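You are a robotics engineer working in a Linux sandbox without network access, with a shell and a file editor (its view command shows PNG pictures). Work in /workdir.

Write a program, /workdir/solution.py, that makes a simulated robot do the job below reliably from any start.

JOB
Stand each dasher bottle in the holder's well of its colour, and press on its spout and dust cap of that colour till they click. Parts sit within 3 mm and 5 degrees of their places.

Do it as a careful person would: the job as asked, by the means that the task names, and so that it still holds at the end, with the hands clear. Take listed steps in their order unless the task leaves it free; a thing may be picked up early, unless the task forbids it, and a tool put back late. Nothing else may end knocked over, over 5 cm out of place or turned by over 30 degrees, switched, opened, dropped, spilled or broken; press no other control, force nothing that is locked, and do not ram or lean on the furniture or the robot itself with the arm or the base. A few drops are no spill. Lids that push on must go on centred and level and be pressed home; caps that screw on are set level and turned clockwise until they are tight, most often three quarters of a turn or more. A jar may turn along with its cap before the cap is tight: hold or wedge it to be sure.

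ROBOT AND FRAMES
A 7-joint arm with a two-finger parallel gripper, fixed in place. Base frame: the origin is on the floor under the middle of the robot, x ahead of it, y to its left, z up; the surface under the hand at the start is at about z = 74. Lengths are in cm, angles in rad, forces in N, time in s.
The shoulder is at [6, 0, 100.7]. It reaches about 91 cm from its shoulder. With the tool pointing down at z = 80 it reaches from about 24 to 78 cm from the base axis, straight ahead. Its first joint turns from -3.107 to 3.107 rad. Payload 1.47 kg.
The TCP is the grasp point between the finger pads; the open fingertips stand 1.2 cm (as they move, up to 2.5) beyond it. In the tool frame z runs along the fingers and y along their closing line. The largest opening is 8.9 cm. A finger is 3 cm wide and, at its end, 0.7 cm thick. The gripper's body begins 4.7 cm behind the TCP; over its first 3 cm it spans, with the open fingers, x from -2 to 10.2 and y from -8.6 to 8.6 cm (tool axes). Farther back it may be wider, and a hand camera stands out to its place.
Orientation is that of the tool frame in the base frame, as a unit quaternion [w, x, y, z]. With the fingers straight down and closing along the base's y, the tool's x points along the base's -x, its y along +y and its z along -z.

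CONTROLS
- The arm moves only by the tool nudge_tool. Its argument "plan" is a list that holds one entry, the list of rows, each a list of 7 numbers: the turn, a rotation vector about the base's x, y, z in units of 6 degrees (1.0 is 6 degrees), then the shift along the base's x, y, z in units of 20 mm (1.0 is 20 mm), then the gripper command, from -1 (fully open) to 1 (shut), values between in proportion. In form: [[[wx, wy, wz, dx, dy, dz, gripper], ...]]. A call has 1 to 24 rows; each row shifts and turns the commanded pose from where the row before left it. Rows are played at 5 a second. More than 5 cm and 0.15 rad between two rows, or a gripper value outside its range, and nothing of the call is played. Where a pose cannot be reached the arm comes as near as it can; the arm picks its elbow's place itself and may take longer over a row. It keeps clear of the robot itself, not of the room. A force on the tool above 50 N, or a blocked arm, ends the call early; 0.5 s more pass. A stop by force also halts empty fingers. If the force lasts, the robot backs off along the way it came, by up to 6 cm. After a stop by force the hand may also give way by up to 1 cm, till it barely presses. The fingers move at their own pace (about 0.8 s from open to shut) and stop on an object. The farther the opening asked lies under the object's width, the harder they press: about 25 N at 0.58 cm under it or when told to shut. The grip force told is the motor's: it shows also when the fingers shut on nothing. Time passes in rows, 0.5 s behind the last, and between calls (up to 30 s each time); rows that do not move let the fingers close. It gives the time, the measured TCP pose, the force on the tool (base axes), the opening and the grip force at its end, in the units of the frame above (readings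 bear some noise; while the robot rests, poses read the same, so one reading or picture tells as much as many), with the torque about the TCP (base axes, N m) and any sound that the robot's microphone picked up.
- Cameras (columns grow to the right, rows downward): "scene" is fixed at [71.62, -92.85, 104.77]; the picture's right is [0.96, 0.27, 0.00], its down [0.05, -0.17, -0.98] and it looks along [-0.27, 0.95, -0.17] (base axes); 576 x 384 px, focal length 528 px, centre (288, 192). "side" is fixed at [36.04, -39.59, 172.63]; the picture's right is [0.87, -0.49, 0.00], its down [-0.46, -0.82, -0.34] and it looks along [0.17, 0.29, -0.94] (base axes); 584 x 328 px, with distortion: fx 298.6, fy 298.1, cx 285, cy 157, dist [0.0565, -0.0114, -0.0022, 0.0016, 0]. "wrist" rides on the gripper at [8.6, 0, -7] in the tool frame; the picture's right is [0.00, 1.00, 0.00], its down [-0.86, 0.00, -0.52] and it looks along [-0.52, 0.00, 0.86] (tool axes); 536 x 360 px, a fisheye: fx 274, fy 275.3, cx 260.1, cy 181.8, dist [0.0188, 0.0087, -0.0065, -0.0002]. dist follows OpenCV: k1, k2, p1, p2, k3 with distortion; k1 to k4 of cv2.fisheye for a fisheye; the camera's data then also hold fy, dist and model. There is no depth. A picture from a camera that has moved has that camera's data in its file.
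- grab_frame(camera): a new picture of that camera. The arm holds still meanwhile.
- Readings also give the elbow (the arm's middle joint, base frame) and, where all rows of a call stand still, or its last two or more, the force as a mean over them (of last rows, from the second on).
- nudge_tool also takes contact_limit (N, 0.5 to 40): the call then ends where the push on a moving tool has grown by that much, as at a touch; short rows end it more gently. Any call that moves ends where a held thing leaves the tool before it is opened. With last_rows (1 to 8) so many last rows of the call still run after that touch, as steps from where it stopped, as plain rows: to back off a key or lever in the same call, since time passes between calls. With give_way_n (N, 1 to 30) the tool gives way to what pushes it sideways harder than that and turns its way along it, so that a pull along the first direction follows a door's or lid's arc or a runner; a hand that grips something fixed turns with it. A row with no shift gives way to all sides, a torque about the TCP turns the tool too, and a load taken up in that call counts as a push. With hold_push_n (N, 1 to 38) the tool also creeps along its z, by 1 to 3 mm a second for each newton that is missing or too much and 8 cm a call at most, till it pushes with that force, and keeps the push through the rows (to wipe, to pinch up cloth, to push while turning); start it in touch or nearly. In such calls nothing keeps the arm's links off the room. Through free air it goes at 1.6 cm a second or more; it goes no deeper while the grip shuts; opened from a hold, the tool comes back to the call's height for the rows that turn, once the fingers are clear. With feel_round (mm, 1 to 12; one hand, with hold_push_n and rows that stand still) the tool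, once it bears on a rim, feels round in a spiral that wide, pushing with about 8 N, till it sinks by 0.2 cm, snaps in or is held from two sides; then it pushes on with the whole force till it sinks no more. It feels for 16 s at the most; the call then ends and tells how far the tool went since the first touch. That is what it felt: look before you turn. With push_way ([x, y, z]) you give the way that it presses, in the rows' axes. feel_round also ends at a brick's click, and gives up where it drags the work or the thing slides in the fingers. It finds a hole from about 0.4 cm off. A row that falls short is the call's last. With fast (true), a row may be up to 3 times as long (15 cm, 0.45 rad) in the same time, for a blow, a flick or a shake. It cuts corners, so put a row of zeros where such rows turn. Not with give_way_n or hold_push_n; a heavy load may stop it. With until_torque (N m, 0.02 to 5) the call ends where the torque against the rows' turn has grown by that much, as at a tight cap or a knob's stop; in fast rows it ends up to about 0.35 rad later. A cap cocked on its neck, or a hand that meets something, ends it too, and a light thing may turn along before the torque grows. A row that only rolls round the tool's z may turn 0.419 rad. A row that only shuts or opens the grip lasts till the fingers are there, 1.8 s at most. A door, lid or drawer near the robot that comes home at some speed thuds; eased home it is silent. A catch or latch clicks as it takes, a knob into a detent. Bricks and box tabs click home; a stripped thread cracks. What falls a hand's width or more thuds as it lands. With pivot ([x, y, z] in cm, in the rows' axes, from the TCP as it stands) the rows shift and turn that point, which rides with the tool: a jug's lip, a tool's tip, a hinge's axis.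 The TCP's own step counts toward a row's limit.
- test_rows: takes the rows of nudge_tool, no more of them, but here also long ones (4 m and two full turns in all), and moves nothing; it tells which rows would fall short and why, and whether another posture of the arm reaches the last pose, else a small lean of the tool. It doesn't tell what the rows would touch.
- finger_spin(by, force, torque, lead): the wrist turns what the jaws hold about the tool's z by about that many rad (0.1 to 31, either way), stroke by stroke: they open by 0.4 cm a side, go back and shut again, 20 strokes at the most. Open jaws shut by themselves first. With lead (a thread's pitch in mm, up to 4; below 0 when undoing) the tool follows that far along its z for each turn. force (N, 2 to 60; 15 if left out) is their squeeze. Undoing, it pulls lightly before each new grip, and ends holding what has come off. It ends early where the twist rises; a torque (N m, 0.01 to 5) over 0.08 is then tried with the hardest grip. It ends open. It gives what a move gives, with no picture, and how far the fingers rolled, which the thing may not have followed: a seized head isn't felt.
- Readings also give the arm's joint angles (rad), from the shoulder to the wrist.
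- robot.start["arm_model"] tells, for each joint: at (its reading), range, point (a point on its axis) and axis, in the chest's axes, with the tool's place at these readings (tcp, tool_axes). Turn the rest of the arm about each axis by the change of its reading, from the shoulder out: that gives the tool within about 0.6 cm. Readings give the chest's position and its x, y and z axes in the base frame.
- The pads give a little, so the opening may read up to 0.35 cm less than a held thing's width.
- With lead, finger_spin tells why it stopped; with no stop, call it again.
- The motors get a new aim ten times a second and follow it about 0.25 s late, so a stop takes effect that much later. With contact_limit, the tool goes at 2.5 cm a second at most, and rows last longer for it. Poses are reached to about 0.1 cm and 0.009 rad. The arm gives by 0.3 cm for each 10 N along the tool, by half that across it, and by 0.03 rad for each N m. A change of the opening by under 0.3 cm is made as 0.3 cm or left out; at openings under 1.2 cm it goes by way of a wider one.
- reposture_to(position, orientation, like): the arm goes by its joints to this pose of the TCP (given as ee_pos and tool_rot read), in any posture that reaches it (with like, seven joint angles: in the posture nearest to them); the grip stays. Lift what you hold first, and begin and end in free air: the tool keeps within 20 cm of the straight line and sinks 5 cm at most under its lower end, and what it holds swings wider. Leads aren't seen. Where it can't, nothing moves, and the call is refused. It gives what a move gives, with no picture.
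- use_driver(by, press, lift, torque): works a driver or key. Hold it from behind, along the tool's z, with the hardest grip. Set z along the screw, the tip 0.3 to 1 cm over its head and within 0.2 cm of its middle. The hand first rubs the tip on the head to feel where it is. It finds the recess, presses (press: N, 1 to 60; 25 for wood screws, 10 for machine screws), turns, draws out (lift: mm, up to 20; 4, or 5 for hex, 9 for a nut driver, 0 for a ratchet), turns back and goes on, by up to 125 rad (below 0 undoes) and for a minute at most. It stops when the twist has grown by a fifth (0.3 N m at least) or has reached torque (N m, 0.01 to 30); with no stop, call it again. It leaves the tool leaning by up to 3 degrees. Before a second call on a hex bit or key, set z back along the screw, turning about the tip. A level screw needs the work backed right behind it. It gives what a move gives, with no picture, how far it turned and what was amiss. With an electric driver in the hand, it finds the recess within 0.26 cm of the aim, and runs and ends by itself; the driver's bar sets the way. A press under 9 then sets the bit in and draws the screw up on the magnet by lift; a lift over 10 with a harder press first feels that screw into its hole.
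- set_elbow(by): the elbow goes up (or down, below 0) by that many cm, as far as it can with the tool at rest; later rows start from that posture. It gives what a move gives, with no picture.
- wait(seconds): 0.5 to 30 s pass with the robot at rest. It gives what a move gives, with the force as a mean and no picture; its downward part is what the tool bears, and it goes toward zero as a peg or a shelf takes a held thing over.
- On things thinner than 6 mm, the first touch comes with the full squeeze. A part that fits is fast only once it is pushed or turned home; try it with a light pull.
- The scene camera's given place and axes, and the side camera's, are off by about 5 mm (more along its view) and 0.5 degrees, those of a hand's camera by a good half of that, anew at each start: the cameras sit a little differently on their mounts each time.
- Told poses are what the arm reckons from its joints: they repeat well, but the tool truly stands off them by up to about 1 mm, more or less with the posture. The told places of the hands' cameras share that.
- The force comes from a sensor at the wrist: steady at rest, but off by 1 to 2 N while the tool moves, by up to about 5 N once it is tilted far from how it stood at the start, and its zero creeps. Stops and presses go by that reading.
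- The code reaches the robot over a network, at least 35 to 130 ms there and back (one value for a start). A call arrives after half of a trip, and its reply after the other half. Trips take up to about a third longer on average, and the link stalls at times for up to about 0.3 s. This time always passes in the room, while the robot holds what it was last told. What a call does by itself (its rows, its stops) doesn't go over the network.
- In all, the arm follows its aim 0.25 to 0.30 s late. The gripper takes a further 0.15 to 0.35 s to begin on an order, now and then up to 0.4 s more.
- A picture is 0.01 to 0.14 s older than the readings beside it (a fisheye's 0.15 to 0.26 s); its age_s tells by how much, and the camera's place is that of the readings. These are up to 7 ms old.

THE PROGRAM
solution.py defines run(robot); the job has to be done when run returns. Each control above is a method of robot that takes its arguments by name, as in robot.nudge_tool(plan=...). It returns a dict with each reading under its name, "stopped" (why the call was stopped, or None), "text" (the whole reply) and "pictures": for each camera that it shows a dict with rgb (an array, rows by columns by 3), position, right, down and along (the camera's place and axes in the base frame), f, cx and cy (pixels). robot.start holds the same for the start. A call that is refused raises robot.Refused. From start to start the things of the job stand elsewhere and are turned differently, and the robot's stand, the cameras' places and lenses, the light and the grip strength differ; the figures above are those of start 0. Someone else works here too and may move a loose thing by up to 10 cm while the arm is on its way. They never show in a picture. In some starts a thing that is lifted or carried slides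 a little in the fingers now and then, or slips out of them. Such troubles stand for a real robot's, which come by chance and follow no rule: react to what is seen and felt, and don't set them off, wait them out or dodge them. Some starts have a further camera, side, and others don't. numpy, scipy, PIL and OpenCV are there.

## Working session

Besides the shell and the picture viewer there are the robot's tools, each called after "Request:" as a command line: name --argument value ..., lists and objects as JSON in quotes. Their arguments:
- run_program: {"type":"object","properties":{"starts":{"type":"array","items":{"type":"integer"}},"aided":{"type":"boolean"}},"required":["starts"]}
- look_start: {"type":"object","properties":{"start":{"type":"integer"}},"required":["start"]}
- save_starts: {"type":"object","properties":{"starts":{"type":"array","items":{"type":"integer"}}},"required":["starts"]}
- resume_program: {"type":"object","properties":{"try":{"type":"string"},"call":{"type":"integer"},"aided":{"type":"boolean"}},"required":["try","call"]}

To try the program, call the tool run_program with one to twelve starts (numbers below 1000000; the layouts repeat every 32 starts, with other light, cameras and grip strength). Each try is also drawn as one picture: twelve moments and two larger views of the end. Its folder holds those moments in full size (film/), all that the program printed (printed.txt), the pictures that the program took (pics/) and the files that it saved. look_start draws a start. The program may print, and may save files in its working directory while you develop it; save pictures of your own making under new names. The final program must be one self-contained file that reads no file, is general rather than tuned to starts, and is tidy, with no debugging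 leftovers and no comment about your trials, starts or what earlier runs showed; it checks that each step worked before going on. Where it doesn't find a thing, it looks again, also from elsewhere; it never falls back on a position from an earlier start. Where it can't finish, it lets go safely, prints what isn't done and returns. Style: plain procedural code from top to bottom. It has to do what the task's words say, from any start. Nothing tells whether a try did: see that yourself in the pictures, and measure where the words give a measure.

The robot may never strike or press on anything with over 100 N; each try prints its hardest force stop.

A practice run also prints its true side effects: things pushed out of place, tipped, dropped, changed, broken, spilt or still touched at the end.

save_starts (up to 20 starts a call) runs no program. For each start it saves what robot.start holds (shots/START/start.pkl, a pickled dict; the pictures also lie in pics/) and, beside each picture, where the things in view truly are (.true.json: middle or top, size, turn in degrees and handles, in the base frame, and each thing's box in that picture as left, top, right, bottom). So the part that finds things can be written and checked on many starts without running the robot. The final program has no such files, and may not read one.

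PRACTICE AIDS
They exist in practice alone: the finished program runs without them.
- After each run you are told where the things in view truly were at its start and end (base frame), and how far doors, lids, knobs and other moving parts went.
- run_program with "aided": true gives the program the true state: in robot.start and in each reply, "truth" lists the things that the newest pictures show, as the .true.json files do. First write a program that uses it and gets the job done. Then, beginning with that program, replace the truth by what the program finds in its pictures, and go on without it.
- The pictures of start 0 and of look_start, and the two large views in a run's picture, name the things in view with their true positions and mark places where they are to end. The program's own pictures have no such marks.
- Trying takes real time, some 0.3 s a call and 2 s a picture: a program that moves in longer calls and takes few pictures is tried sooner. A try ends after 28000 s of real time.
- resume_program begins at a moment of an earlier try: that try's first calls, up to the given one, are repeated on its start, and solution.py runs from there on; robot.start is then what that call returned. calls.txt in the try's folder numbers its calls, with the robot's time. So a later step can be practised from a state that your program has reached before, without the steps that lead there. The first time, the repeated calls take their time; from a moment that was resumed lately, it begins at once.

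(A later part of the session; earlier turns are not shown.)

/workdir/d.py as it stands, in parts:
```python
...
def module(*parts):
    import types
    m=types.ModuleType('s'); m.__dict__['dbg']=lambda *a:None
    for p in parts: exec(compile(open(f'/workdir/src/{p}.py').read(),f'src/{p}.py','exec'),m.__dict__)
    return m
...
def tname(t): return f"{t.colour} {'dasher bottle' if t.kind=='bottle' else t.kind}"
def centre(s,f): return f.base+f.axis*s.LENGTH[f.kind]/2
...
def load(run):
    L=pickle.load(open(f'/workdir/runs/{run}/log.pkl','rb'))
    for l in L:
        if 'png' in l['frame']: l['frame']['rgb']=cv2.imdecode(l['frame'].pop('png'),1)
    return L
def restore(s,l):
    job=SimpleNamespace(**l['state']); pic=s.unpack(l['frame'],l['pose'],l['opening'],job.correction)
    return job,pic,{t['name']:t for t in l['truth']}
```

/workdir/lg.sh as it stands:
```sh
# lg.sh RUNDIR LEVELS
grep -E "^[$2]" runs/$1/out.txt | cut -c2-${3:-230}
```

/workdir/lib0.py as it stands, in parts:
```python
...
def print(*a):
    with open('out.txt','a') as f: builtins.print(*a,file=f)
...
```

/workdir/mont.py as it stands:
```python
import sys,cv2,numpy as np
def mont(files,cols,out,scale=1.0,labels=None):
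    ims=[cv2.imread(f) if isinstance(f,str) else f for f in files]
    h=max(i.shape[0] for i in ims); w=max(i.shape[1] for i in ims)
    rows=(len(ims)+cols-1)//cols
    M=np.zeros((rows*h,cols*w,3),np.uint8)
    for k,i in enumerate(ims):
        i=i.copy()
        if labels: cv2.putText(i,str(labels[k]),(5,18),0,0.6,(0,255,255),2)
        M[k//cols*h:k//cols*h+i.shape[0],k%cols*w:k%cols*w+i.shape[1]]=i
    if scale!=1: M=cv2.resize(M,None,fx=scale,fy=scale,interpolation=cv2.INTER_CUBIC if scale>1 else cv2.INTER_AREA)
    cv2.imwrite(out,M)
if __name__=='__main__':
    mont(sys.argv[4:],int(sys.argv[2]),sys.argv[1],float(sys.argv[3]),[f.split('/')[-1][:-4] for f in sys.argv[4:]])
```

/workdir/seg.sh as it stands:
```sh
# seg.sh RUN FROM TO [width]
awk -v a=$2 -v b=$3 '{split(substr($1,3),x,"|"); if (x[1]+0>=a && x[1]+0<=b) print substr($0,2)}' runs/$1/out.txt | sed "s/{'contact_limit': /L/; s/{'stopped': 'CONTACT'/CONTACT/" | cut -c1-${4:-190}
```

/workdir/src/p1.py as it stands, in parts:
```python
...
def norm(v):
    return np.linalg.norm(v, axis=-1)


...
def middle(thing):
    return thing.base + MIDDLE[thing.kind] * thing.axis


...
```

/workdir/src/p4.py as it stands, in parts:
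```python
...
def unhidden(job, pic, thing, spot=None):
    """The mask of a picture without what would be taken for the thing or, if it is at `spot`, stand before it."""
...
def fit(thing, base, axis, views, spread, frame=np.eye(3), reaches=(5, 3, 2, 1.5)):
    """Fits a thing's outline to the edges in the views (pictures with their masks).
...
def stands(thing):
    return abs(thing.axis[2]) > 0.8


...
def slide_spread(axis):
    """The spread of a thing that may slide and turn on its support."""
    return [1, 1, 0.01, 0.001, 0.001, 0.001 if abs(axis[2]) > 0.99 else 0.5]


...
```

```bash
cd /workdir && cat src/p5.py
```

```text
# ---------------------------------------------------------------- planning

def slanted_holds(kind):
    """Holds across a thing, from over its top or from its side."""
    for (slant, height, width), flip in product(GRIPS[kind], (1, -1)):
        s, c = np.sin(np.radians(slant)), np.cos(np.radians(slant))
        axis, side = np.array([flip * s, 0, -c]), np.array([-flip * c, 0, -s])
        short = 1.5 * abs(c) - GRIP_DEPTH[kind] if slant > 45 else 0
        yield SimpleNamespace(base=fingertip(width) * UP - height * axis - short * side, axis=axis, side=side,
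                              label=f'slant {flip * slant}',  #DBG
                              width=width, slack=0, fits=slant <= 75 and width > 1, tight=False,
                              cost=(min(slant / 100, abs(slant - 60) / 30) if slant <= 75 else 0.3) + (width < 1))


def tight_holds(kind):
    """Holds on a lying thing that need little room or reach: leaning, askew, off the middle of the pads, or endwise."""
    for (site, width, turn, cost), lean, across, flip in product(
            PINCHES[kind], np.radians([0, 15, -15, 30, -30, 42, -42, 55, -55]), (0, 0.55, -0.55, 1.05, -1.05), (0, 180)):
        axis, _, down = (rot_y(-lean) @ rot_z(np.radians(turn + flip))).T
        by_faces = turn == 90 and width < LENGTH[kind]
        inside = -0.85 if by_faces else (GRIP_DEPTH[kind] - 1.5 * abs(np.sin(lean)) - across * np.sin(lean)) / np.cos(lean)
        base = np.array([across, 0, fingertip(width) - inside]) - site * axis
        points = thing_points(kind, base, axis) - fingertip(width) * UP
        spare = 2 * abs(points[(abs(points[:, 0]) < 1.7) & (points[:, 2] < 0.2), 1]).max(initial=width / 2) - width
        slack = spare if 0 < abs(turn) < 45 else 0
        off = width / 2 * abs(np.cos(np.radians(turn))) if turn > 45 else 0
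        if abs(lean) < 0.6 if by_faces else inside > 0.3 + off * abs(np.sin(lean)) and abs(across) + off < 1.25 and spare - slack < 0.45:
            yield SimpleNamespace(base=base, axis=axis, side=-down, width=width + slack, slack=slack, fits=False, tight=True,
                                  label=f'site {site} turn {turn + flip} lean {np.degrees(lean):.0f} across {across}',  #DBG
                                  cost=cost + abs(across) / 2 + abs(lean) / 3)


@lru_cache(maxsize=None)
def holds(kind):
    """Ways to hold a thing: its base, its axis and its side that faces the hand, all in the tool frame, the best first.

    Those that `fit` can bring it to its place. The others only serve to move it, the `tight` ones only if it lies.
    """
    return sorted([*slanted_holds(kind), *tight_holds(kind)], key=lambda hold: hold.cost)


def frame_of(axis, side):
    third = unit(np.cross(axis, side))
    return np.stack([axis, np.cross(third, axis), third], 1)


def pose_for(hold, base, axis, side):
    """The pose at which a thing held so has that base and axis, with the hand on that side and the fingers off the table."""
    rot = frame_of(axis, side) @ frame_of(hold.axis, hold.side).T
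    tips = hand_points(hold.width)[0][:20] @ rot.T
    position = base - rot @ hold.base
    return position + max(0, TABLE + 0.2 - (position + tips)[:, 2].min()) * UP, rot


def sides_of(axis, count):
    return rot_z(np.arange(count) * 2 * np.pi / count)[:, :, 0] if abs(axis[2]) > 0.8 else [UP]


def room(job, pose, opening, things):
    """How much room the hand has at a pose beyond the gaps that it is to keep; below zero it does not fit."""
    points, keep = hand_points(opening)
    points = pose[0] + points @ pose[1].T
    return (distance(job, points, things) - keep).min() if (points[:, 2] - keep).min() > TABLE else -1


def effort(job, pose, opening, things):
    """The cost of coming down to a pose and working there, or infinity if that cannot be done."""
    gap = room(job, pose, opening, things)
    above = posture(raised(pose, max(10, TABLE + 18 - pose[0][2]))) if gap > 0 else None
    below = posture(pose) if above is not None else None
    if below is None or unlikeness(below, above) > 1 or arm_gap(job, np.stack([above, below]), things) < 1.2:
        return np.inf
    return max(strain(above), strain(below)) + 3 * ramp(gap, 1.0, 0) ** 2


def ways_to_take(job, thing, things, fitting=False):
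    """The good ways to take a thing from among the other `things`, one for each hold; the easiest first."""
    ways = []
    for hold in holds(thing.kind):
        if (fitting and not hold.fits) or (hold.tight and stands(thing)) or (thing.axis[2] < 0.8 and hold.axis[2] < -0.8):
            continue
        if not fitting and sum(way.cost < hold.cost + 0.8 for way in ways) >= 3:
            break
        options = []
        for side in sides_of(thing.axis, 12):
            for spare in (1.8, 0.9):
                cost = effort(job, pose_for(hold, thing.base, thing.axis, side), hold.width + spare, things) + hold.cost
                cost += 0.7 * (spare < 1) + sum(1 + (h is hold) for h, s in thing.failed if min(h.axis @ hold.axis, s @ side) > 0.9)
                options.append(SimpleNamespace(hold=hold, side=side, opening=hold.width + spare, cost=cost, spot=None))
                if cost < hold.cost + 0.7:
                    break
        ways.append(min(options, key=lambda way: way.cost))
    return sorted((way for way in ways if way.cost < np.inf), key=lambda way: way.cost)


def neighbours(job, thing):
    """The things that the hand has to keep clear of while it fits this one."""
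    return [t for t in located(job, but=thing) if not (t.home and t.colour == thing.colour)]


def ways_to_fit(job, thing, hold, joints):
    """Costs and sides of the ways to stand a thing held so in its place, coming from a posture; the easiest first."""
    ways = []
    for side in sides_of(UP, 24):
        pose = pose_for(hold, seat(job, thing), UP, side)
        cost = effort(job, pose, hold.width + 1.4, neighbours(job, thing))
        if cost < np.inf:
            ways.append((cost + 0.15 * unlikeness(posture(pose), joints), side))
    return sorted(ways, key=lambda way: way[0])


def plan_fitting(job, thing):
    """A way to take a thing with which it can be brought to its place in one go."""
    best = None
    for way in ways_to_take(job, thing, neighbours(job, thing), fitting=True):
        if best and way.cost > best.cost:
            break
        fits = ways_to_fit(job, thing, way.hold, posture(pose_for(way.hold, thing.base, thing.axis, way.side)))
        way.cost += fits[0][0] if fits else np.inf
        if way.cost < (best.cost if best else np.inf):
            best = way
    return best


def finished_bottles(job):
    """The room that the bottles take once they stand in their wells with spouts and caps on."""
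    return [SimpleNamespace(kind=kind, base=well_floor(job, colour) + height * UP, axis=UP)
            for colour in COLOURS for kind, height in (("bottle", 0), ("spout", 8.9), ("dust cap", 11.9))]


def plan_spot(job, thing, hold, here, upright):
    """A free spot on the table at which a thing held so can be set down, and from which it is easy to fit."""
    others = located(job, but=thing)
    later = [t for t in others if LENGTH[t.kind] <= LENGTH[thing.kind]] + finished_bottles(job)
    drawbacks = (abs(norm(job.spots - SHOULDER) - 58) / 8 - np.minimum(distance(job, job.spots + UP, others), 5)
                 + edge_risk(job, job.spots) / 4 + norm(job.spots - here) / 25)
    next_holds = [h for h in holds(thing.kind) if h.fits and (h.axis[2] < -0.8) == upright][:2]
    best = SimpleNamespace(cost=np.inf)
    for i in np.argsort(drawbacks)[:60]:
        drawback = (drawbacks[i] - drawbacks.min()) / 2
        if best.cost < drawback + 0.4:
            break
        for heading in np.arange(12) * np.pi / 6:
            base, axis, side = (job.spots[i], UP, rot_z(heading)[:, 0]) if upright else (*lying(thing.kind, job.spots[i], heading), UP)
            if distance(job, thing_points(thing.kind, base, axis), others).min() < 1:
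                continue
            cost = drawback + min(effort(job, pose_for(h, base, axis, side), h.width + 3, later) for h in next_holds)
            if cost < best.cost:
                cost += effort(job, pose_for(hold, base, axis, side), hold.width + 1.4, others)
            if cost < best.cost:
                best = SimpleNamespace(base=base, axis=axis, side=side, cost=cost)
    return best if best.cost < np.inf else None


def plan_shifting(job, thing):
    """A way to take a thing and a better spot to set it down at."""
    stances = [True] if thing.axis[2] > 0.8 else [True, False] if thing.kind == "bottle" else [False]
    for upright, way in product(stances, ways_to_take(job, thing, located(job, but=thing))[:4]):
        way.spot = plan_spot(job, thing, way.hold, thing.base, upright)
        if way.spot:
            return way
    return None
```

```bash
cd /workdir && cat src/p6.py; cat src/dev.py; cat build.py
```

```text
# ---------------------------------------------------------------- handling

def survey(job, pics=()):
    """Finds the loose things anew, from other places too as long as one is missing, and rights bottles that lean."""
    pics = list(pics)
    for shift in (0, 7, -7):
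        if shift or not pics:
            pics += look_round(job, shift)
        check_tops(job, pics)
        find_block(job, pics)
        find_things(job, pics)
        report(job, 'survey')  #DBG
        if len(located(job)) == len(job.things):
            break
    for top, spot in job.leaning:
        straighten(job, top, spot)
    job.just_surveyed = True


def seems_gone(job, thing, pic):
    """Whether a thing's place is in plain view and shows nothing of its colour."""
    low, high = SECTIONS[thing.kind][0][:2]
    pixels = project(pic, thing.base + np.linspace(low, high, 9)[1:-1, None] * thing.axis)[None]
    dbg('   gone?', thing.colour, thing.kind, sample(unhidden(job, pic, thing, middle(thing)), pixels).min(), sample(pic.maps[thing.colour], pixels).mean(), level=2)  #DBG
    return sample(unhidden(job, pic, thing, middle(thing)), pixels).min() > 0.99 and sample(pic.maps[thing.colour], pixels).mean() < 0.15


def inspect(job, thing):
    """Looks at a thing from close by and corrects its place. False if it or a thing near it is not where it was."""
    centre = middle(thing)
    offset = 13 * unit((SHOULDER - centre) * [1, 1, 0]) + 3 * UP if stands(thing) else 0
    pic = look_from(job, np.append(centre[:2], TABLE + 31) + offset, centre)
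    if pic is None:
        return True
    seen = refit(job, thing, pic)
    if seen.match < LEAST_MATCH[thing.kind] + 0.1:
        seen = max(seen, best_fit(job, thing, centre, [pic]), key=lambda f: f.match + 0.12 * (f is seen))
    compare('inspect', thing, seen)  #DBG
    if seen.match < LEAST_MATCH[thing.kind]:
        return False
    thing.base, thing.axis = seen.base, seen.axis
    return not any(seems_gone(job, t, pic) for t in located(job) if not t.home and norm(middle(t) - centre) < 22)


def last_look(job, thing):
    """Corrects a thing's place by a picture from just above it. False if it is not there."""
    pic = take_picture(job)
    seen = refit(job, thing, pic)
    compare('hover', thing, seen)  #DBG
    if seen.match < 0.8 * LEAST_MATCH[thing.kind] or seen.axis @ thing.axis < 0.9:
        return thing.kind == "bottle" and not seems_gone(job, thing, pic)
    trust = 0.5 + 0.5 * ramp(norm(middle(seen) - middle(thing)), 0.4, 0.8)
    thing.base, thing.axis = thing.base + trust * (seen.base - thing.base), unit(thing.axis + trust * (seen.axis - thing.axis))
    return True


def come_down(job, thing, way):
    """Brings the open fingers round a thing. Tells whether they got there."""
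    set_opening(job, way.opening)
    pose = pose_for(way.hold, thing.base, thing.axis, way.side)
    if travel(job, raised(pose, 10)) and move(job, raised(pose, 6), step=0.5, contact_limit=5) and (thing.home or last_look(job, thing)):
        pose = pose_for(way.hold, thing.base, thing.axis, way.side)
        move(job, raised(pose, 6), pose, step=0.5, contact_limit=5)
    return norm(job.pose[0] - pose[0]) < 0.45


def straighten(job, top, spot):
    """Grips a bottle whose top leans over to `spot` and sets it upright in its well."""
    upright, pivot = top.base, well_floor(job, top.colour) + 1.5 * UP
    top.axis = unit(spot - pivot)
    top.base = pivot + (upright[2] - pivot[2] + 0.3) * top.axis
    for way in ways_to_take(job, top, neighbours(job, top), fitting=True):
        pose = pose_for(way.hold, upright, UP, way.side)
        if effort(job, pose, way.opening, neighbours(job, top)) < np.inf:
            dbg('STRAIGHTEN', top.colour, top.kind, top.axis, show_way(way), level=0)  #DBG
            if come_down(job, top, way):
                set_opening(job, 0)
                move(job, pose, step=0.3, contact_limit=12)
                set_opening(job, way.opening)
            move(job, raised(job.pose, 6), step=1)
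            break
    top.base, top.axis = upright, UP


def take(job, thing, way):
    """Grips a thing and lifts it. Tells whether it is held."""
    if come_down(job, thing, way):
        set_opening(job, 0)
        if -0.45 - way.hold.slack < job.reading["opening"] - way.hold.width < 0.45:
            job.hold = SimpleNamespace(**vars(way.hold))
            job.hold.base = np.where([True, False, True], (thing.base - job.pose[0]) @ job.pose[1], way.hold.base)
            job.held, thing.base = thing, None
        else:
            set_opening(job, way.opening)
    move(job, raised(job.pose, 4), step=1)
    return job.held is thing


def let_go(job, base, axis):
    """Opens the fingers, notes where the thing now is and draws the hand up."""
    thing, job.held = job.held, None
    thing.base, thing.axis = base, axis
    set_opening(job, job.hold.width + 1.4)
    move(job, raised(job.pose, 6), step=1)


def set_down(job, spot):
    """Lowers the held thing till the table bears it, and lets go. It stays held if it meets anything sooner."""
    pose = pose_for(job.hold, spot.base, spot.axis, spot.side)
    if travel(job, raised(pose, 4)):
        move(job, raised(pose, -0.8), step=0.25, contact_limit=3)
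        if job.held and job.pose[0][2] < pose[0][2] + 2:
            let_go(job, spot.base, spot.axis)


def feel_for_seat(job, target, side):
    """Lowers the held thing at `target` and then at places round it, till it goes in."""
    kind, across = job.held.kind, np.cross(UP, side)
    offsets = sorted(((a + b % 2 / 2) * 0.38 * side + b * 0.33 * across for a, b in product(range(-3, 4), repeat=2)),
                     key=lambda offset: norm(offset) + 0.7 * abs(offset @ across))
    for offset in offsets[:17]:
        pose = pose_for(job.hold, target + offset, UP, side)
        move(job, raised(pose, job.aim[0][2] - pose[0][2]), raised(pose, -1.2), step=0.25, contact_limit=4)
        height = job.pose[0][2] - pose[0][2]
        if job.held: compare(f'tap {offset} height {height:.2f}', job.held, SimpleNamespace(base=job.pose[0] + job.pose[1] @ job.hold.base, axis=UP, match=0, shown=0))  #DBG
        if not job.held or not job.reading["stopped"] or height > RIM_HEIGHT[kind] + 1.5:
            return False
        if height < ENTERED_HEIGHT[kind] or job.clicked:
            return True
        if not move(job, raised(job.pose, 0.9)):
            return False
    return False


def press_home(job):
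    """Presses the held part down, harder each time, till it clicks."""
    for force in (12, 20, 30, 35):
        if job.held and not job.clicked:
            move(job, raised(job.pose, -1.5), step=0.1, contact_limit=force)
    return job.clicked


def bring_home(job):
    """Puts the held thing in its place and lets go. It stays held if that does not work."""
    thing, target = job.held, seat(job, job.held)
    for _, side in ways_to_fit(job, thing, job.hold, np.array(job.reading["joint angles"])):
        if travel(job, pose_for(job.hold, target + (RIM_HEIGHT[thing.kind] + 2.5) * UP, UP, side)):
            job.clicked = False
            if feel_for_seat(job, target, side) and (thing.kind == "bottle" or press_home(job)) and job.held:
                off = (job.pose[0] + job.pose[1] @ job.hold.base - well_floor(job, thing.colour)) * [1, 1, 0]
                let_go(job, np.append(well_floor(job, thing.colour)[:2], target[2]) + min(norm(off), 0.2) * unit(off), UP)
                thing.home = True
            elif job.held:
                move(job, raised(job.pose, RIM_HEIGHT[thing.kind] + 2.5), step=1)
            return
        if not job.held:
            return


# ---------------------------------------------------------------- the job

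def fills_well(job, thing, colour):
    return norm((middle(thing) - well_floor(job, colour))[:2]) < 4.5 and middle(thing)[2] < TABLE + 9 and \
        box_distance(job.fittings["holder"], np.append(middle(thing)[:2], TABLE + 1)) < 0


def is_due(job, thing):
    """Whether a thing's place is ready for it."""
    return seat(job, thing) is not None and not (
        thing.kind == "bottle" and any(fills_well(job, t, thing.colour) for t in located(job, but=thing) if not t.home))


def gets_shut_in(job, thing):
    """Whether a part is hard to get at once the bottles are finished, and easier now."""
    later = min((way.cost for way in ways_to_take(job, thing, finished_bottles(job))), default=np.inf)
    return later > 3 and any(way.cost < later - 0.7 for way in ways_to_take(job, thing, located(job, but=thing)))


def plan(job, thing):
    """How to bring a thing to its place or, if that cannot be done from where it is, to a better spot."""
    way = plan_fitting(job, thing) if is_due(job, thing) else None
    if way and (thing.tries > 2 or way.cost < DIRECT_COST and not toppled(thing)):
        return way
    return plan_shifting(job, thing) or way


def next_thing(job):
    """The thing to handle next: first those that are in the way, have toppled or would be shut in, then kind by kind, the easiest first."""
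    loose = [t for t in located(job) if not t.home and t.tries < 8]
    first = [t for t in loose if any(fills_well(job, t, c) for c in COLOURS) and not (t.kind == "bottle" and is_due(job, t))]
    for thing in first + [t for t in loose if toppled(t) or (t.kind != "bottle" and gets_shut_in(job, t))]:
        if plan(job, thing):
            return thing
    for kind in SECTIONS:
        due = [t for t in loose if t.kind == kind and is_due(job, t)]
        direct = [(way.cost, i) for i, way in enumerate(plan_fitting(job, t) for t in due) if way and way.cost < DIRECT_COST]
        if direct:
            return due[min(direct)[1]]
        crowding = [t for t in loose if t.kind != kind and any(norm(middle(t) - middle(d)) < 7 for d in due)]
        for thing in due + crowding:
            if plan(job, thing):
                return thing
    return None


def handle(job, thing):
    """One attempt at a thing. Tells whether it went as planned, so that all things are where they are thought to be."""
    thing.tries += 1
    trusted, job.just_surveyed = job.just_surveyed, False
    if not inspect(job, thing) and not trusted:
        return False
    way = plan(job, thing)
    dbg('PLAN', thing.colour, thing.kind, show_way(way), level=0)  #DBG
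    if way is None:
        return True
    origin = SimpleNamespace(base=thing.base, axis=thing.axis, side=way.side)
    if not take(job, thing, way):
        dbg('TAKE FAILED', level=0)  #DBG
        thing.failed.append((way.hold, way.side))
        return False
    fitting = way.spot is None
    if fitting:
        bring_home(job)
    if fitting and job.held:
        dbg('FIT FAILED', level=0)  #DBG
        thing.failed.append((way.hold, way.side))
        if thing.kind == "spout":
            under(job, thing).home = False
        way.spot = plan_spot(job, thing, job.hold, origin.base, upright=origin.axis[2] > 0.8 or thing.kind == "bottle")
    for spot in (way.spot, origin):
        if job.held and spot:
            set_down(job, spot)
    if job.held:
        move(job, raised(job.pose, TABLE - job.pose[0][2]), step=0.5, contact_limit=4)
    if job.held:
        let_go(job, None, None)
    return thing.home if fitting else thing.base is not None


def set_up(job):
    """Finds the holder, calibrates the camera on its rings and maps the work place. Tells whether that worked."""
    move(job, (np.append(job.pose[0][:2], TABLE + 40), job.pose[1]))
    if not find_holder(job):
        return False
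    job.floor = TABLE + 12.5
    job.fittings["board"] = leaning_board(by_holder(job, 0, 23, 0), job.place[3])
    pics = look_round(job)
    close = [look_from(job, by_holder(job, along, -6, 31), by_holder(job, along / 2, 0, 3), turn) for along, turn in ((-8, 1.2), (8, -1.2))]
    job.place, job.correction = fit_rings(pics + [pic for pic in close if pic], job.place, job.correction)
    dbg('rings', job.place, job.correction[:3], np.degrees(job.correction[3:]))  #DBG
    job.fittings["holder"] = standing_box(job.place, HOLDER_HALF)
    find_board(job, pics)
    find_table(job, pics)
    survey(job, pics)
    return True


def run(robot):
    things = [SimpleNamespace(kind=kind, colour=colour, base=None, axis=None, home=False, tries=0, failed=[])
              for kind in SECTIONS for colour in COLOURS]
    job = SimpleNamespace(robot=robot, things=things, fittings={}, held=None, clicked=False, grip=-1.0,
                          correction=np.zeros(6), floor=TABLE + 30, table=None, leaning=[])
    job.robot = Spy(robot); DEV.job = job  #DBG
    note(job, robot.start)
    job.aim = job.pose
    if set_up(job):
        for _ in range(4):
            while thing := next_thing(job):
                if not handle(job, thing):
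                    survey(job)
            survey(job)
            if not job.leaning and not next_thing(job):
                break
        move(job, raised(job.pose, 8))
    left = [f"{t.colour} {t.kind}" for t in things if not t.home] + [f"{t.colour} bottle may lean" for t, _ in job.leaning]
    print("Not done: " + ", ".join(left) if left else "All bottles stand in their wells with spouts and dust caps on.")
    finish(job)  #DBG


import sys, pickle, time, builtins, copy
np.set_printoptions(precision=2, suppress=True, linewidth=200)
DEV = SimpleNamespace(log=[], truth={}, job=None, t0=time.time(), calls=0, surveys=0, events=[])
def dbg(*a, level=1):
    a = [round(float(x), 2) if isinstance(x, (float, np.floating)) else x for x in a]
    t = DEV.job.reading.get('time') if DEV.job is not None and hasattr(DEV.job, 'reading') else 0
    with open('out.txt', 'a') as f: builtins.print(f'{level}[{DEV.calls}|{t:.0f}]', *a, file=f)
def tname(t): return f"{t.colour} {'dasher bottle' if t.kind=='bottle' else t.kind}"
def compare(tag, thing, f):
    T = DEV.truth.get(tname(thing)); c = f.base + f.axis * LENGTH[thing.kind] / 2
    if DEV.log and tag.split()[0] in ('inspect', 'hover', 'hold'): DEV.log[-1]['tag'] = (tag.split()[0], [t is thing for t in DEV.job.things].index(True))
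    dbg(tag, thing.colour, thing.kind, 'match', f.match, 'shown', f.shown, 'at', c, 'tilt', round(np.degrees(np.arccos(np.clip(f.axis[2], -1, 1)))), *(('ERR', c - T['centre'], 'truetilt', T['tilt']) if T else ()))
def report(job, tag):
    DEV.surveys += 1
    out = []
    for t in job.things:
        if t.home: continue
        T = DEV.truth.get(tname(t))
        out.append(t.colour[0] + t.kind[0] + ':' + ('MISSING' if t.base is None else f"{t.match:.2f}" + (f"e{norm(t.base + t.axis * LENGTH[t.kind] / 2 - T['centre']):.1f}" if T else '')).replace('0.', '.'))
    dbg(tag.upper(), *out, level=0)
def show_way(w):
    if w is None: return '---'
    return f"{getattr(w.hold, 'label', np.degrees(np.arctan2(w.hold.axis[0], -w.hold.axis[2])).round())} w={w.hold.width} open={w.opening:.1f} cost={w.cost:.1f}" + (f" SHIFT to {w.spot.base} cost {w.spot.cost:.1f}" if w.spot else '')
class Spy:
    def __init__(s, r): s.r = r; s.Refused = r.Refused; s.start = r.start; s.keep(r.start)
    def keep(s, out):
        for t in out.get('truth') or []:
            old = DEV.truth.get(t['name']); job = DEV.job
            if old and job and norm(np.array(old['centre']) - t['centre']) > 0.6 and not (job.held and tname(job.held) == t['name']):
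                dbg('TRUTH MOVED', t['name'], old['centre'], '->', t['centre'], 'tilt', t.get('tilt'), level=0)
            DEV.truth[t['name']] = t
    def __getattr__(s, name):
        def call(**kw):
            DEV.calls += 1
            out = getattr(s.r, name)(**kw); s.keep(out); job = DEV.job
            if job and job.held and 'ee_pos' in out and 'truth' in out and tname(job.held) in [t['name'] for t in out['truth']]:
                R = Rotation.from_quat(np.roll(out['tool_rot'], -1)).as_matrix(); T = DEV.truth[tname(job.held)]
                rel = (np.array(T['centre']) - out['ee_pos']) @ R - (job.hold.base + job.hold.axis * LENGTH[job.held.kind] / 2)
                dt = T['tilt'] - np.degrees(np.arccos(np.clip((R @ job.hold.axis)[2], -1, 1)))
                last = getattr(job.hold, 'rel', (0 * rel, 0))
                if norm(rel - last[0]) > 0.25 or abs(dt - last[1]) > 5: dbg('IN HAND', tname(job.held), 'offset(tool)', rel, 'dtilt', round(dt), 'z', out['ee_pos'][2], name, level=0); job.hold.rel = (rel, dt)
            if name == 'grab_frame':
                cam = kw['camera']; fr = dict(out['pictures'][cam]); fr['png'] = cv2.imencode('.png', fr.pop('rgb'))[1]
                state = copy.deepcopy({k: v for k, v in vars(job).items() if k not in ('robot', 'reading')})
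                DEV.log.append(dict(frame=fr, pose=job.pose, opening=job.reading['opening'], truth=list(DEV.truth.values()), call=DEV.calls, cam=cam, state=state))
                dbg('PIC', len(DEV.log) - 1)
            elif name != 'wait' or out.get('heard'):
                odd = {k: str(out[k])[:60] for k in out if k not in ('text', 'truth', 'pictures', 'chest position', 'chest axes', 'elbow', 'joint angles', "joints allow a turn about the tool's z of", 'time', 'tool_rot', 'ft_torque', 'mean force', 'ee_pos', 'wrist_force', 'opening', 'finger_force') and out[k] is not None and not k.startswith('stopped in')}
                if 'as much as was asked' in str(out.get('stopped')): odd['stopped'] = 'CONTACT'
                elif out.get('stopped'): odd['stopped'] = out['stopped']
                dbg('   .', name[:5], {k: v for k, v in kw.items() if k not in ('plan', 'position', 'orientation', 'like')} or '', out['ee_pos'], 'F', out['wrist_force'], 'w', out['opening'], out['finger_force'], odd or '', level=0 if odd.get('stopped', 'CONTACT') != 'CONTACT' or odd.get('heard', 'snap') != 'snap' else 2)
            return out
        return call
def finish(job):
    pickle.dump(DEV.log, open('log.pkl', 'wb'))
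    dbg('END real', round(time.time() - DEV.t0), 'surveys', DEV.surveys, 'pics', len(DEV.log), 'tries', [t.tries for t in job.things], 'left', [tname(t) for t in job.things if not t.home], level=0)
import sys,re
parts=sys.argv[1:]
final='final' in parts
txt=''.join(open(f'/workdir/src/{p}.py').read() for p in parts if p!='final')
if final: txt=''.join(l for l in txt.splitlines(True) if '#DBG' not in l)
open('/workdir/solution.py','w').write(txt)
print(len(txt.splitlines()),'lines')
```

```bash
cd /workdir && cat c8.py; cat d.py; cat ed.py; cat odd.sh; ls runs | tail -30
```

```text
from d import *
s=module('p1','p2','p3','p4','p5','p6')
L=load('018_start36'); ims=[]
for l in [l for l in L if l['call'] in (335,341,383,389)]+[L[4]]:
    job,pic,T=restore(s,l); t=job.things[12]
    if t.base is None: t=keep
    keep=keep if l['call']>341 or l is L[4] else t
    views=[(pic,s.unhidden(job,pic,t,s.middle(t)))]; other=t.axis*[-1,-1,1]
    fs=[s.fit(t,b,a,views,s.slide_spread(a)) for b,a in ((t.base,t.axis),(s.middle(t)-1.8*other,other))]
    print(l['call'],[(round(f.match,2),f.axis) for f in fs])
    ims.append(np.vstack([draw(s,pic,f,size=200) for f in fs]))
row=[]
for l in [l for l in L if 444<l['call']<=468][-5:]:
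    job,pic,T=restore(s,l); t=job.things[11]; row.append(draw(s,pic,t,half=40,size=200))
cv2.imwrite('v/t.png',np.vstack([np.hstack(ims),np.hstack(row)]))
import numpy as np, pickle, glob, cv2, sys, time
from types import SimpleNamespace
from mont import mont
def module(*parts):
    import types
    m=types.ModuleType('s'); m.__dict__['dbg']=lambda *a:None
    for p in parts: exec(compile(open(f'/workdir/src/{p}.py').read(),f'src/{p}.py','exec'),m.__dict__)
    return m
np.set_printoptions(precision=2,suppress=True,linewidth=200)
SET=[0,1,3,4,8,10,11,12,14,15,17,18]
def logof(i): return pickle.load(open(glob.glob(f'/workdir/runs/00[89]_start{i}/log.pkl')[0],'rb'))
def newjob(s):
    return SimpleNamespace(fittings={},held=None,correction=np.zeros(6),things=[SimpleNamespace(kind=k,colour=c,base=None,axis=None,home=False,tries=0,failed=[]) for k in s.SECTIONS for c in s.COLOURS])
def setup(s,i,L=None):
    L=L or logof(i)
    up=lambda l,c=np.zeros(6): s.unpack(l['frame'],l['pose'],l['opening'],c)
    job=newjob(s)
    m,place=s.spot_row([up(l) for l in L[:2]],s.COLOURS,s.plan_grid(np.array([35,10,77.6]),np.eye(3),(60,80),0.4),2.8,6.8)
    sv=[up(l) for l in L[2:7]]
    job.place,job.correction=s.fit_rings(sv,place,job.correction)
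    job.fittings['holder']=s.standing_box(job.place,s.HOLDER_HALF)
    T={}
    for l in L: T.update({t['name']:t for t in l['truth'] or []})
    return job,sv,{l['tag']:up(l,job.correction) for l in L if l.get('tag') not in (None,'survey')},T
def tname(t): return f"{t.colour} {'dasher bottle' if t.kind=='bottle' else t.kind}"
def centre(s,f): return f.base+f.axis*s.LENGTH[f.kind]/2
def board(s,job,v=23):
    f=s.rot_z(job.place[3])@s.rot_about([-s.BOARD_LEAN,0,0])
    job.fittings['board']=SimpleNamespace(centre=s.by_holder(job,0,v,0)+f@[0,15,15],frame=f,half=np.array([40,15,15.5]))
    job.fittings['block']=SimpleNamespace(centre=s.by_holder(job,0,-9.3,1.3),frame=s.rot_z(job.place[3]),half=s.BLOCK_HALF)
def draw(s,pic,f,half=None,mask=None,size=240):
    P,n,t=s.outline(f.kind,f.base,f.axis,pic); uv=s.project(pic,P)
    c=((uv.max(0)+uv.min(0))/2).astype(int); half=half or int(np.ptp(uv,axis=0).max()*0.65+4)
    z=size/2/half
    M=np.array([[z,0,size/2-c[0]*z],[0,z,size/2-c[1]*z]])
    src=pic.rgb[:,:,::-1].copy()
    if mask is not None: src=np.uint8(src*(0.6+0.4*mask[...,None])+(1-mask[...,None])*[50,50,0])
    im=cv2.warpAffine(src,M,(size,size),flags=cv2.INTER_CUBIC)
    for q,k in zip(uv,t): cv2.circle(im,tuple((M@[*q,1]).round().astype(int)),1,(255,255,255) if k<2 else (0,255,255),-1)
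    return im
def load(run):
    L=pickle.load(open(f'/workdir/runs/{run}/log.pkl','rb'))
    for l in L:
        if 'png' in l['frame']: l['frame']['rgb']=cv2.imdecode(l['frame'].pop('png'),1)
    return L
def restore(s,l):
    job=SimpleNamespace(**l['state']); pic=s.unpack(l['frame'],l['pose'],l['opening'],job.correction)
    return job,pic,{t['name']:t for t in l['truth']}
def sub(p,a,b):
    p=f'/workdir/src/{p}.py' if '.' not in p else p
    t=open(p).read(); assert t.count(a)==1,(p,t.count(a),a); open(p,'w').write(t.replace(a,b))
for r in "$@"; do echo == $r; sh lg.sh $r 0 160 | grep -v "PLAN.*cost=[012]\.[0-9]$" | grep -v "STAGED\|PLAN.*SHIFT" | grep -vE "IN HAND.*\[ ?-?0\.[0-3][0-9]* +-?0\.[0-3][0-9]* +-?0\.[0-3][0-9]* *\] dtilt -?[0-4] " | sed -E 's/[yrgbp][sdb]:\.[4-9][0-9]*(e\.[0-4])? ?//g' | grep -vE "SURVEY *[a-z:.0-9]{0,8}$" | head -30; done
013_start12
013_start14
013_start15
014_start13
014_start16
014_start19
014_start2
014_start5
014_start6
014_start7
014_start9
015_start0
016_start19
016_start2
016_start6
016_start9
017_start17
017_start19
017_start2
017_start5
017_start6
017_start8
018_start32
018_start33
018_start35
018_start36
018_start42
018_start44
018_start46
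018_start50
```

```bash
cd /workdir && export OMP_NUM_THREADS=1 && cat > c9.py <<'E'
from d import *
import os
s=module('p1','p2','p3','p4','p5','p6')
rows=[]
for run in sorted(os.listdir('runs')):
    if run[:3] not in ('016','017','018'): continue
    try: L=load(run)
    except Exception as e: print(run,e); continue
    for l in L:
        if not l.get('tag') or l['tag'][0] not in ('inspect','hover'): continue
        t=l['state']['things'][l['tag'][1]]
        if t.kind!='dust cap' or t.base is None or s.stands(t): continue
        job,pic,T=restore(s,l); t=job.things[l['tag'][1]]
        if np.linalg.norm(centre(s,t)-T[tname(t)]['centre'])>1: continue
        views=[(pic,s.unhidden(job,pic,t,s.middle(t)))]
        def flip(f):
            o=f.axis*[-1,-1,1]; return s.middle(f)-1.8*o,o
        F=lambda b,a,r=(5,3,2,1.5): s.fit(t,b,a,views,s.slide_spread(a),reaches=r)
        a=F(t.base,t.axis); b=F(*flip(t)); b2=F(*flip(a),(3,2,1.5)); a2=F(*flip(b),(3,2,1.5))
        rows.append((a.match,b2.match,b.match,a2.match))
        if a.match-max(b.match,b2.match)<0.15 or a2.match-b.match<0.15: print(run,l['call'],l['tag'][0],t.colour,np.array(rows[-1]))
rows=np.array(rows); print(len(rows)); print(np.percentile(rows[:,0]-rows[:,1],[0,2,5,25,50]),np.percentile(rows[:,3]-rows[:,2],[0,2,5,25,50]),np.percentile(rows[:,0]-rows[:,2],[0,2,5,25,50]))
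E
time python3 c9.py 2>&1 | cut -c1-200; sh seg.sh 018_start46 0 0 | head -1; grep -n "tap" runs/018_start46/out.txt | grep "purple spout" | cut -c1-220 | head -24
```

```text
016_start19 466 inspect red [0.67 0.53 0.52 0.67]
016_start2 873 inspect yellow [0.63 0.56 0.56 0.62]
016_start2 901 hover blue [0.66 0.54 0.54 0.66]
016_start6 458 inspect green [0.73 0.61 0.61 0.73]
016_start6 481 inspect red [0.67 0.56 0.56 0.67]
016_start6 487 hover red [0.63 0.54 0.53 0.63]
016_start9 638 hover purple [0.61 0.46 0.48 0.63]
016_start9 659 hover blue [0.67 0.53 0.53 0.67]
016_start9 673 inspect red [0.73 0.6  0.6  0.73]
016_start9 699 hover yellow [0.6  0.5  0.45 0.51]
016_start9 713 inspect green [0.73 0.59 0.57 0.73]
017_start17 437 hover purple [0.61 0.44 0.45 0.35]
017_start17 453 inspect red [0.64 0.56 0.56 0.64]
017_start17 474 inspect yellow [0.69 0.56 0.56 0.69]
017_start17 496 inspect green [0.72 0.57 0.58 0.73]
017_start19 604 inspect red [0.68 0.54 0.55 0.68]
017_start19 645 inspect yellow [0.67 0.61 0.61 0.67]
017_start2 530 hover blue [0.66 0.54 0.54 0.65]
017_start2 545 inspect yellow [0.63 0.57 0.57 0.63]
017_start2 566 inspect red [0.71 0.58 0.58 0.71]
017_start2 585 inspect red [0.72 0.59 0.57 0.72]
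017_start5 270 inspect red [0.7  0.59 0.58 0.71]
017_start5 490 inspect red [0.7  0.55 0.57 0.7 ]
017_start5 496 hover red [0.7  0.57 0.54 0.69]
017_start5 511 inspect yellow [0.72 0.58 0.58 0.72]
017_start5 537 hover green [0.59 0.48 0.49 0.6 ]
017_start5 551 inspect blue [0.66 0.53 0.54 0.66]
017_start5 557 hover blue [0.45 0.45 0.45 0.54]
017_start5 570 inspect blue [0.67 0.52 0.52 0.67]
017_start5 576 hover blue [0.63 0.5  0.5  0.61]
017_start6 521 inspect green [0.75 0.61 0.61 0.75]
017_start6 543 inspect red [0.67 0.55 0.55 0.67]
017_start6 549 hover red [0.65 0.55 0.54 0.64]
017_start6 562 inspect yellow [0.65 0.55 0.55 0.66]
017_start8 559 inspect purple [0.66 0.51 0.51 0.66]
017_start8 565 hover purple [0.53 0.44 0.44 0.48]
017_start8 608 hover green [0.63 0.51 0.49 0.63]
017_start8 649 hover yellow [0.66 0.53 0.53 0.66]
017_start8 693 inspect blue [0.68 0.54 0.54 0.68]
018_start32 286 hover blue [0.58 0.45 0.45 0.48]
018_start32 301 inspect red [0.63 0.56 0.56 0.62]
018_start32 307 hover red [0.66 0.56 0.56 0.67]
018_start32 322 inspect purple [0.69 0.58 0.58 0.69]
018_start32 343 inspect yellow [0.6  0.58 0.58 0.6 ]
018_start32 364 inspect green [0.63 0.49 0.5  0.64]
018_start33 322 inspect red [0.71 0.59 0.59 0.71]
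018_start33 363 inspect yellow [0.71 0.58 0.58 0.71]
018_start35 284 inspect yellow [0.72 0.57 0.55 0.72]
018_start35 311 hover blue [0.59 0.4  0.42 0.53]
018_start35 331 inspect red [0.72 0.58 0.58 0.72]
018_start35 378 hover green [0.65 0.58 0.58 0.65]
018_start35 419 inspect purple [0.67 0.56 0.56 0.67]
018_start36 299 hover blue [0.58 0.44 0.43 0.58]
018_start36 315 inspect yellow [0.7  0.58 0.58 0.7 ]
018_start36 335 inspect green [0.56 0.65 0.64 0.56]
018_start36 341 hover green [0.51 0.54 0.56 0.46]
018_start36 417 hover red [0.69 0.54 0.54 0.68]
018_start42 268 inspect red [0.66 0.56 0.58 0.66]
018_start42 274 hover red [0.71 0.56 0.55 0.7 ]
018_start42 295 hover purple [0.53 0.33 0.38 0.47]
018_start42 338 hover yellow [0.6  0.48 0.54 0.57]
018_start42 357 hover yellow [0.67 0.54 0.54 0.67]
018_start42 371 inspect blue [0.63 0.49 0.49 0.64]
018_start44 314 hover blue [0.57 0.45 0.45 0.47]
018_start44 350 inspect red [0.71 0.59 0.59 0.71]
018_start44 393 inspect yellow [0.65 0.59 0.59 0.65]
018_start44 418 hover yellow [0.69 0.56 0.56 0.69]
018_start46 51 inspect green [0.64 0.58 0.58 0.64]
018_start46 57 hover green [0.51 0.66 0.66 0.52]
018_start46 80 inspect green [0.64 0.58 0.58 0.64]
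018_start46 86 hover green [0.63 0.55 0.55 0.63]
018_start46 416 inspect red [0.68 0.56 0.56 0.69]
018_start46 458 inspect yellow [0.66 0.6  0.58 0.67]
018_start46 464 hover yellow [0.66 0.53 0.53 0.41]
018_start50 253 inspect green [0.7  0.63 0.63 0.7 ]
018_start50 279 hover purple [0.7  0.56 0.56 0.7 ]
018_start50 293 inspect blue [0.73 0.57 0.58 0.73]
018_start50 299 hover blue [0.47 0.45 0.45 0.47]
018_start50 315 inspect yellow [0.64 0.56 0.56 0.64]
018_start50 337 inspect red [0.67 0.56 0.56 0.68]
018_start50 357 inspect red [0.71 0.57 0.56 0.71]
018_start50 363 hover red [0.69 0.54 0.54 0.68]
221
[-0.15  0.02  0.07  0.14  0.17] [-0.14 -0.04  0.05  0.13  0.17] [-0.15  0.02  0.06  0.14  0.17]
437:1[296|589] tap [ 0. -0.  0.] height 1.83 purple spout match 0 shown 0 at [66.66 -7.14 88.77] tilt 0 ERR [-0.04  0.06  0.27] truetilt 2
440:1[298|592] tap [0.   0.38 0.  ] height 1.82 purple spout match 0 shown 0 at [66.49 -6.7  88.77] tilt 0 ERR [-0.11  0.1   0.17] truetilt 2
443:1[300|595] tap [-0.   -0.38  0.  ] height 1.83 purple spout match 0 shown 0 at [66.49 -7.46 88.77] tilt 0 ERR [-0.11  0.04  0.27] truetilt 2
446:1[302|598] tap [-0.33  0.19 -0.  ] height 1.77 purple spout match 0 shown 0 at [66.21 -6.84 88.71] tilt 0 ERR [-0.09  0.06  0.21] truetilt 2
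449:1[304|602] tap [ 0.33 -0.19  0.  ] height 1.81 purple spout match 0 shown 0 at [66.79 -7.25 88.76] tilt 0 ERR [-0.11  0.05  0.16] truetilt 2
452:1[306|605] tap [0.33 0.19 0.  ] height 1.81 purple spout match 0 shown 0 at [66.82 -6.86 88.76] tilt 0 ERR [-0.08  0.04  0.16] truetilt 2
455:1[308|609] tap [-0.33 -0.19  0.  ] height 1.82 purple spout match 0 shown 0 at [66.18 -7.27 88.75] tilt 0 ERR [-0.02  0.03  0.25] truetilt 2
458:1[310|612] tap [0.   0.76 0.  ] height 1.80 purple spout match 0 shown 0 at [66.53 -6.25 88.75] tilt 0 ERR [-0.07  0.05  0.15] truetilt 2
461:1[312|617] tap [-0.   -0.76  0.  ] height 1.84 purple spout match 0 shown 0 at [66.43 -7.82 88.79] tilt 0 ERR [-0.07  0.08  0.19] truetilt 2
464:1[314|621] tap [0.33 0.57 0.  ] height 1.84 purple spout match 0 shown 0 at [66.87 -6.51 88.78] tilt 0 ERR [-0.03 -0.01  0.18] truetilt 2
467:1[316|624] tap [-0.33 -0.57  0.  ] height 1.82 purple spout match 0 shown 0 at [66.08 -7.65 88.77] tilt 0 ERR [-0.12  0.05  0.27] truetilt 2
470:1[318|628] tap [-0.33  0.57 -0.  ] height 1.81 purple spout match 0 shown 0 at [66.21 -6.42 88.76] tilt 0 ERR [-0.09  0.08  0.16] truetilt 2
473:1[320|632] tap [ 0.33 -0.57  0.  ] height 1.85 purple spout match 0 shown 0 at [66.78 -7.68 88.79] tilt 0 ERR [-0.02  0.02  0.19] truetilt 2
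476:1[322|636] tap [-0.66  0.    0.  ] height 1.82 purple spout match 0 shown 0 at [65.82 -7.02 88.77] tilt 0 ERR [-0.08  0.08  0.17] truetilt 1
479:1[324|640] tap [ 0.66 -0.    0.  ] height 1.84 purple spout match 0 shown 0 at [67.21 -7.06 88.77] tilt 0 ERR [-0.09  0.04  0.17] truetilt 2
482:1[326|644] tap [0.   1.14 0.  ] height 1.82 purple spout match 0 shown 0 at [66.39 -5.91 88.77] tilt 0 ERR [-0.11  0.09  0.17] truetilt 2
485:1[328|648] tap [-0.   -1.14  0.  ] height 1.82 purple spout match 0 shown 0 at [66.46 -8.23 88.77] tilt 0 ERR [-0.04  0.07  0.17] truetilt 2
571:1[386|762] tap [ 0. -0.  0.] height 0.11 purple spout match 0 shown 0 at [66.56 -7.06 87.06] tilt 0 ERR [-0.04  0.04  0.06] truetilt 1
real	0m15.275s
user	0m14.861s
sys	0m0.404s
```

```bash
cd /workdir && cat > taps.py <<'E'
import re,glob,sys,collections
C=collections.defaultdict(list)
for f in sorted(glob.glob('runs/*/out.txt')):
    if f[5:8]<sys.argv[1]: continue
    cur=None
    for line in open(f):
        m=re.search(r'tap \[(.*?)\] height (\S+) (\w+) (bottle|spout|dust cap)',line)
        if not m: continue
        off=[float(x) for x in m[1].split()]
        if max(map(abs,off))<0.01: cur=[f[5:-8],m[3],[]]; C[m[4]].append(cur)
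        cur[2].append(float(m[2]))
for k,v in C.items():
    print(k,sorted(collections.Counter(len(x[2]) for x in v).items()))
    for x in v:
        if len(x[2])>3: print('   ',x[0],x[1],len(x[2]),x[2][:2],x[2][-1])
E
python3 taps.py 014 | cut -c1-200; grep -n "SLIPPED" -B8 -A12 runs/018_start46/out.txt | cut -c1-200 | tail -32
```

```text
bottle [(1, 134), (2, 2), (3, 5), (4, 1), (7, 1), (8, 1), (17, 2)]
    014_start13 blue 4 [1.78, 1.73] 0.12
    016_start9 purple 8 [2.51, 2.28] 0.27
    016_start9 yellow 17 [1.71, 2.36] 2.56
    017_start19 yellow 17 [1.87, 1.81] 2.55
    018_start50 purple 7 [1.73, 2.38] 0.0
spout [(1, 112), (2, 8), (3, 7), (4, 4), (5, 3), (7, 1), (13, 1), (17, 5)]
    014_start5 yellow 17 [1.66, 1.66] 1.68
    016_start19 green 4 [1.82, 1.82] 0.25
    016_start2 red 13 [1.3, 2.26] 0.13
    016_start9 blue 17 [1.99, 1.89] 1.61
    017_start19 green 4 [1.77, 1.79] 0.24
    017_start19 red 17 [2.1, 2.05] 1.76
    017_start19 red 4 [1.56, 1.55] -0.03
    017_start2 yellow 17 [1.99, 1.69] 1.68
    017_start2 blue 5 [1.72, 1.78] 0.21
    017_start2 green 5 [1.62, 1.65] 0.07
    017_start6 red 4 [1.52, 2.07] 0.89
    017_start8 red 5 [1.61, 1.64] 0.05
    017_start8 green 7 [1.72, 1.73] 0.19
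    018_start46 purple 17 [1.83, 1.82] 1.82
dust cap [(1, 114), (2, 2), (3, 6), (4, 2), (5, 1)]
    017_start8 yellow 5 [3.0, 3.02] 0.05
    017_start8 blue 4 [2.91, 2.9] -0.02
    018_start35 green 4 [3.01, 3.08] 0.13
680-2[469|923]    . nudge  [52.65, 9.57, 95.16] F [-0.1, -1.6, 2.4] w 1.55 27.9 
681-2[470|924]    . nudge {'contact_limit': 5} [52.72, 9.6, 94.68] F [0.4, -1.3, 2.4] w 1.55 27.9 
682-2[471|925]    . nudge {'contact_limit': 4} [52.75, 9.63, 89.28] F [0.5, -1.0, 4.9] w 1.55 27.9 
683-2[472|931]    . nudge {'contact_limit': 4} [52.8, 9.62, 89.27] F [0.3, -0.9, 4.4] w 1.55 27.4 {'stopped': 'CONTACT'}
684-1[472|932] tap [0. 0. 0.] height 0.02 yellow dust cap match 0 shown 0 at [52.19  7.33 88.73] tilt 0 ERR [-0.01  0.13  0.03] truetilt 1
685-0[473|932] TRUTH MOVED yellow spout [52.2, 7.3, 86.9] -> [51.8, 6.5, 87.0] tilt 5
686-0[473|932] IN HAND yellow dust cap offset(tool) [0.48 0.11 0.99] dtilt 5 z 89.03 nudge_tool
687-2[473|932]    . nudge {'contact_limit': 12} [52.7, 9.6, 89.03] F [0.4, -1.3, 2.3] w 0.0 20.2 {'stopped': 'CONTACT', 'heard': 'snap'}
688:1[473|934] SLIPPED OUT yellow dust cap
689-1[473|934] travel [ 37.92   0.02 103.79] rise 9 drop 0 [ 0.68  0.88 -0.14  1.34 -0.71  1.97  2.47] [-0.37 -0.9   0.1   2.68  0.55  1.06 -1.33]
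690-0[474|934] TRUTH MOVED yellow spout [51.8, 6.5, 87.0] -> [52.1, 7.4, 86.9] tilt 0
691-0[474|934] TRUTH MOVED yellow dust cap [51.7, 6.3, 88.7] -> [52.1, 7.4, 88.6] tilt 0
692-2[474|934]    . nudge  [52.69, 9.6, 98.1] F [0.3, -1.7, 2.0] w 0.0 20.4 
693-0[475|936] REFUSED [ 0.68  0.88 -0.14  1.34 -0.71  1.97  2.47] -> [-0.37 -0.9   0.1   2.68  0.55  1.06 -1.33]
694-1[475|936] route [ 37.92   0.02 103.79] (36, array([ 98.,  98.,  98.,  98.,  98.,  98.,  98.,  98., 101.]))
695-2[476|936]    . nudge  [43.06, 3.35, 98.07] F [0.1, 0.2, 0.8] w 0.0 21.2 
696-2[477|941]    . nudge  [38.03, 0.08, 103.87] F [0.0, 1.2, -0.4] w 0.0 20.4 
697-2[478|944]    . nudge  [38.03, 0.09, 103.87] F [-0.1, 1.2, -0.3] w 8.87 0.0 
698-1[480|947] PIC 58
699-1[480|947] travel [ 48.66  14.24 106.39] rise 0 drop 0 [ 0.14 -0.94 -0.28  2.71  0.1   0.93 -0.96] [ 0.37 -0.39  0.01  2.28 -0.18  0.87  0.09]
700-2[481|947]    . repos  [48.73, 14.25, 106.38] F [0.5, 0.6, 0.4] w 8.87 0.0 
```

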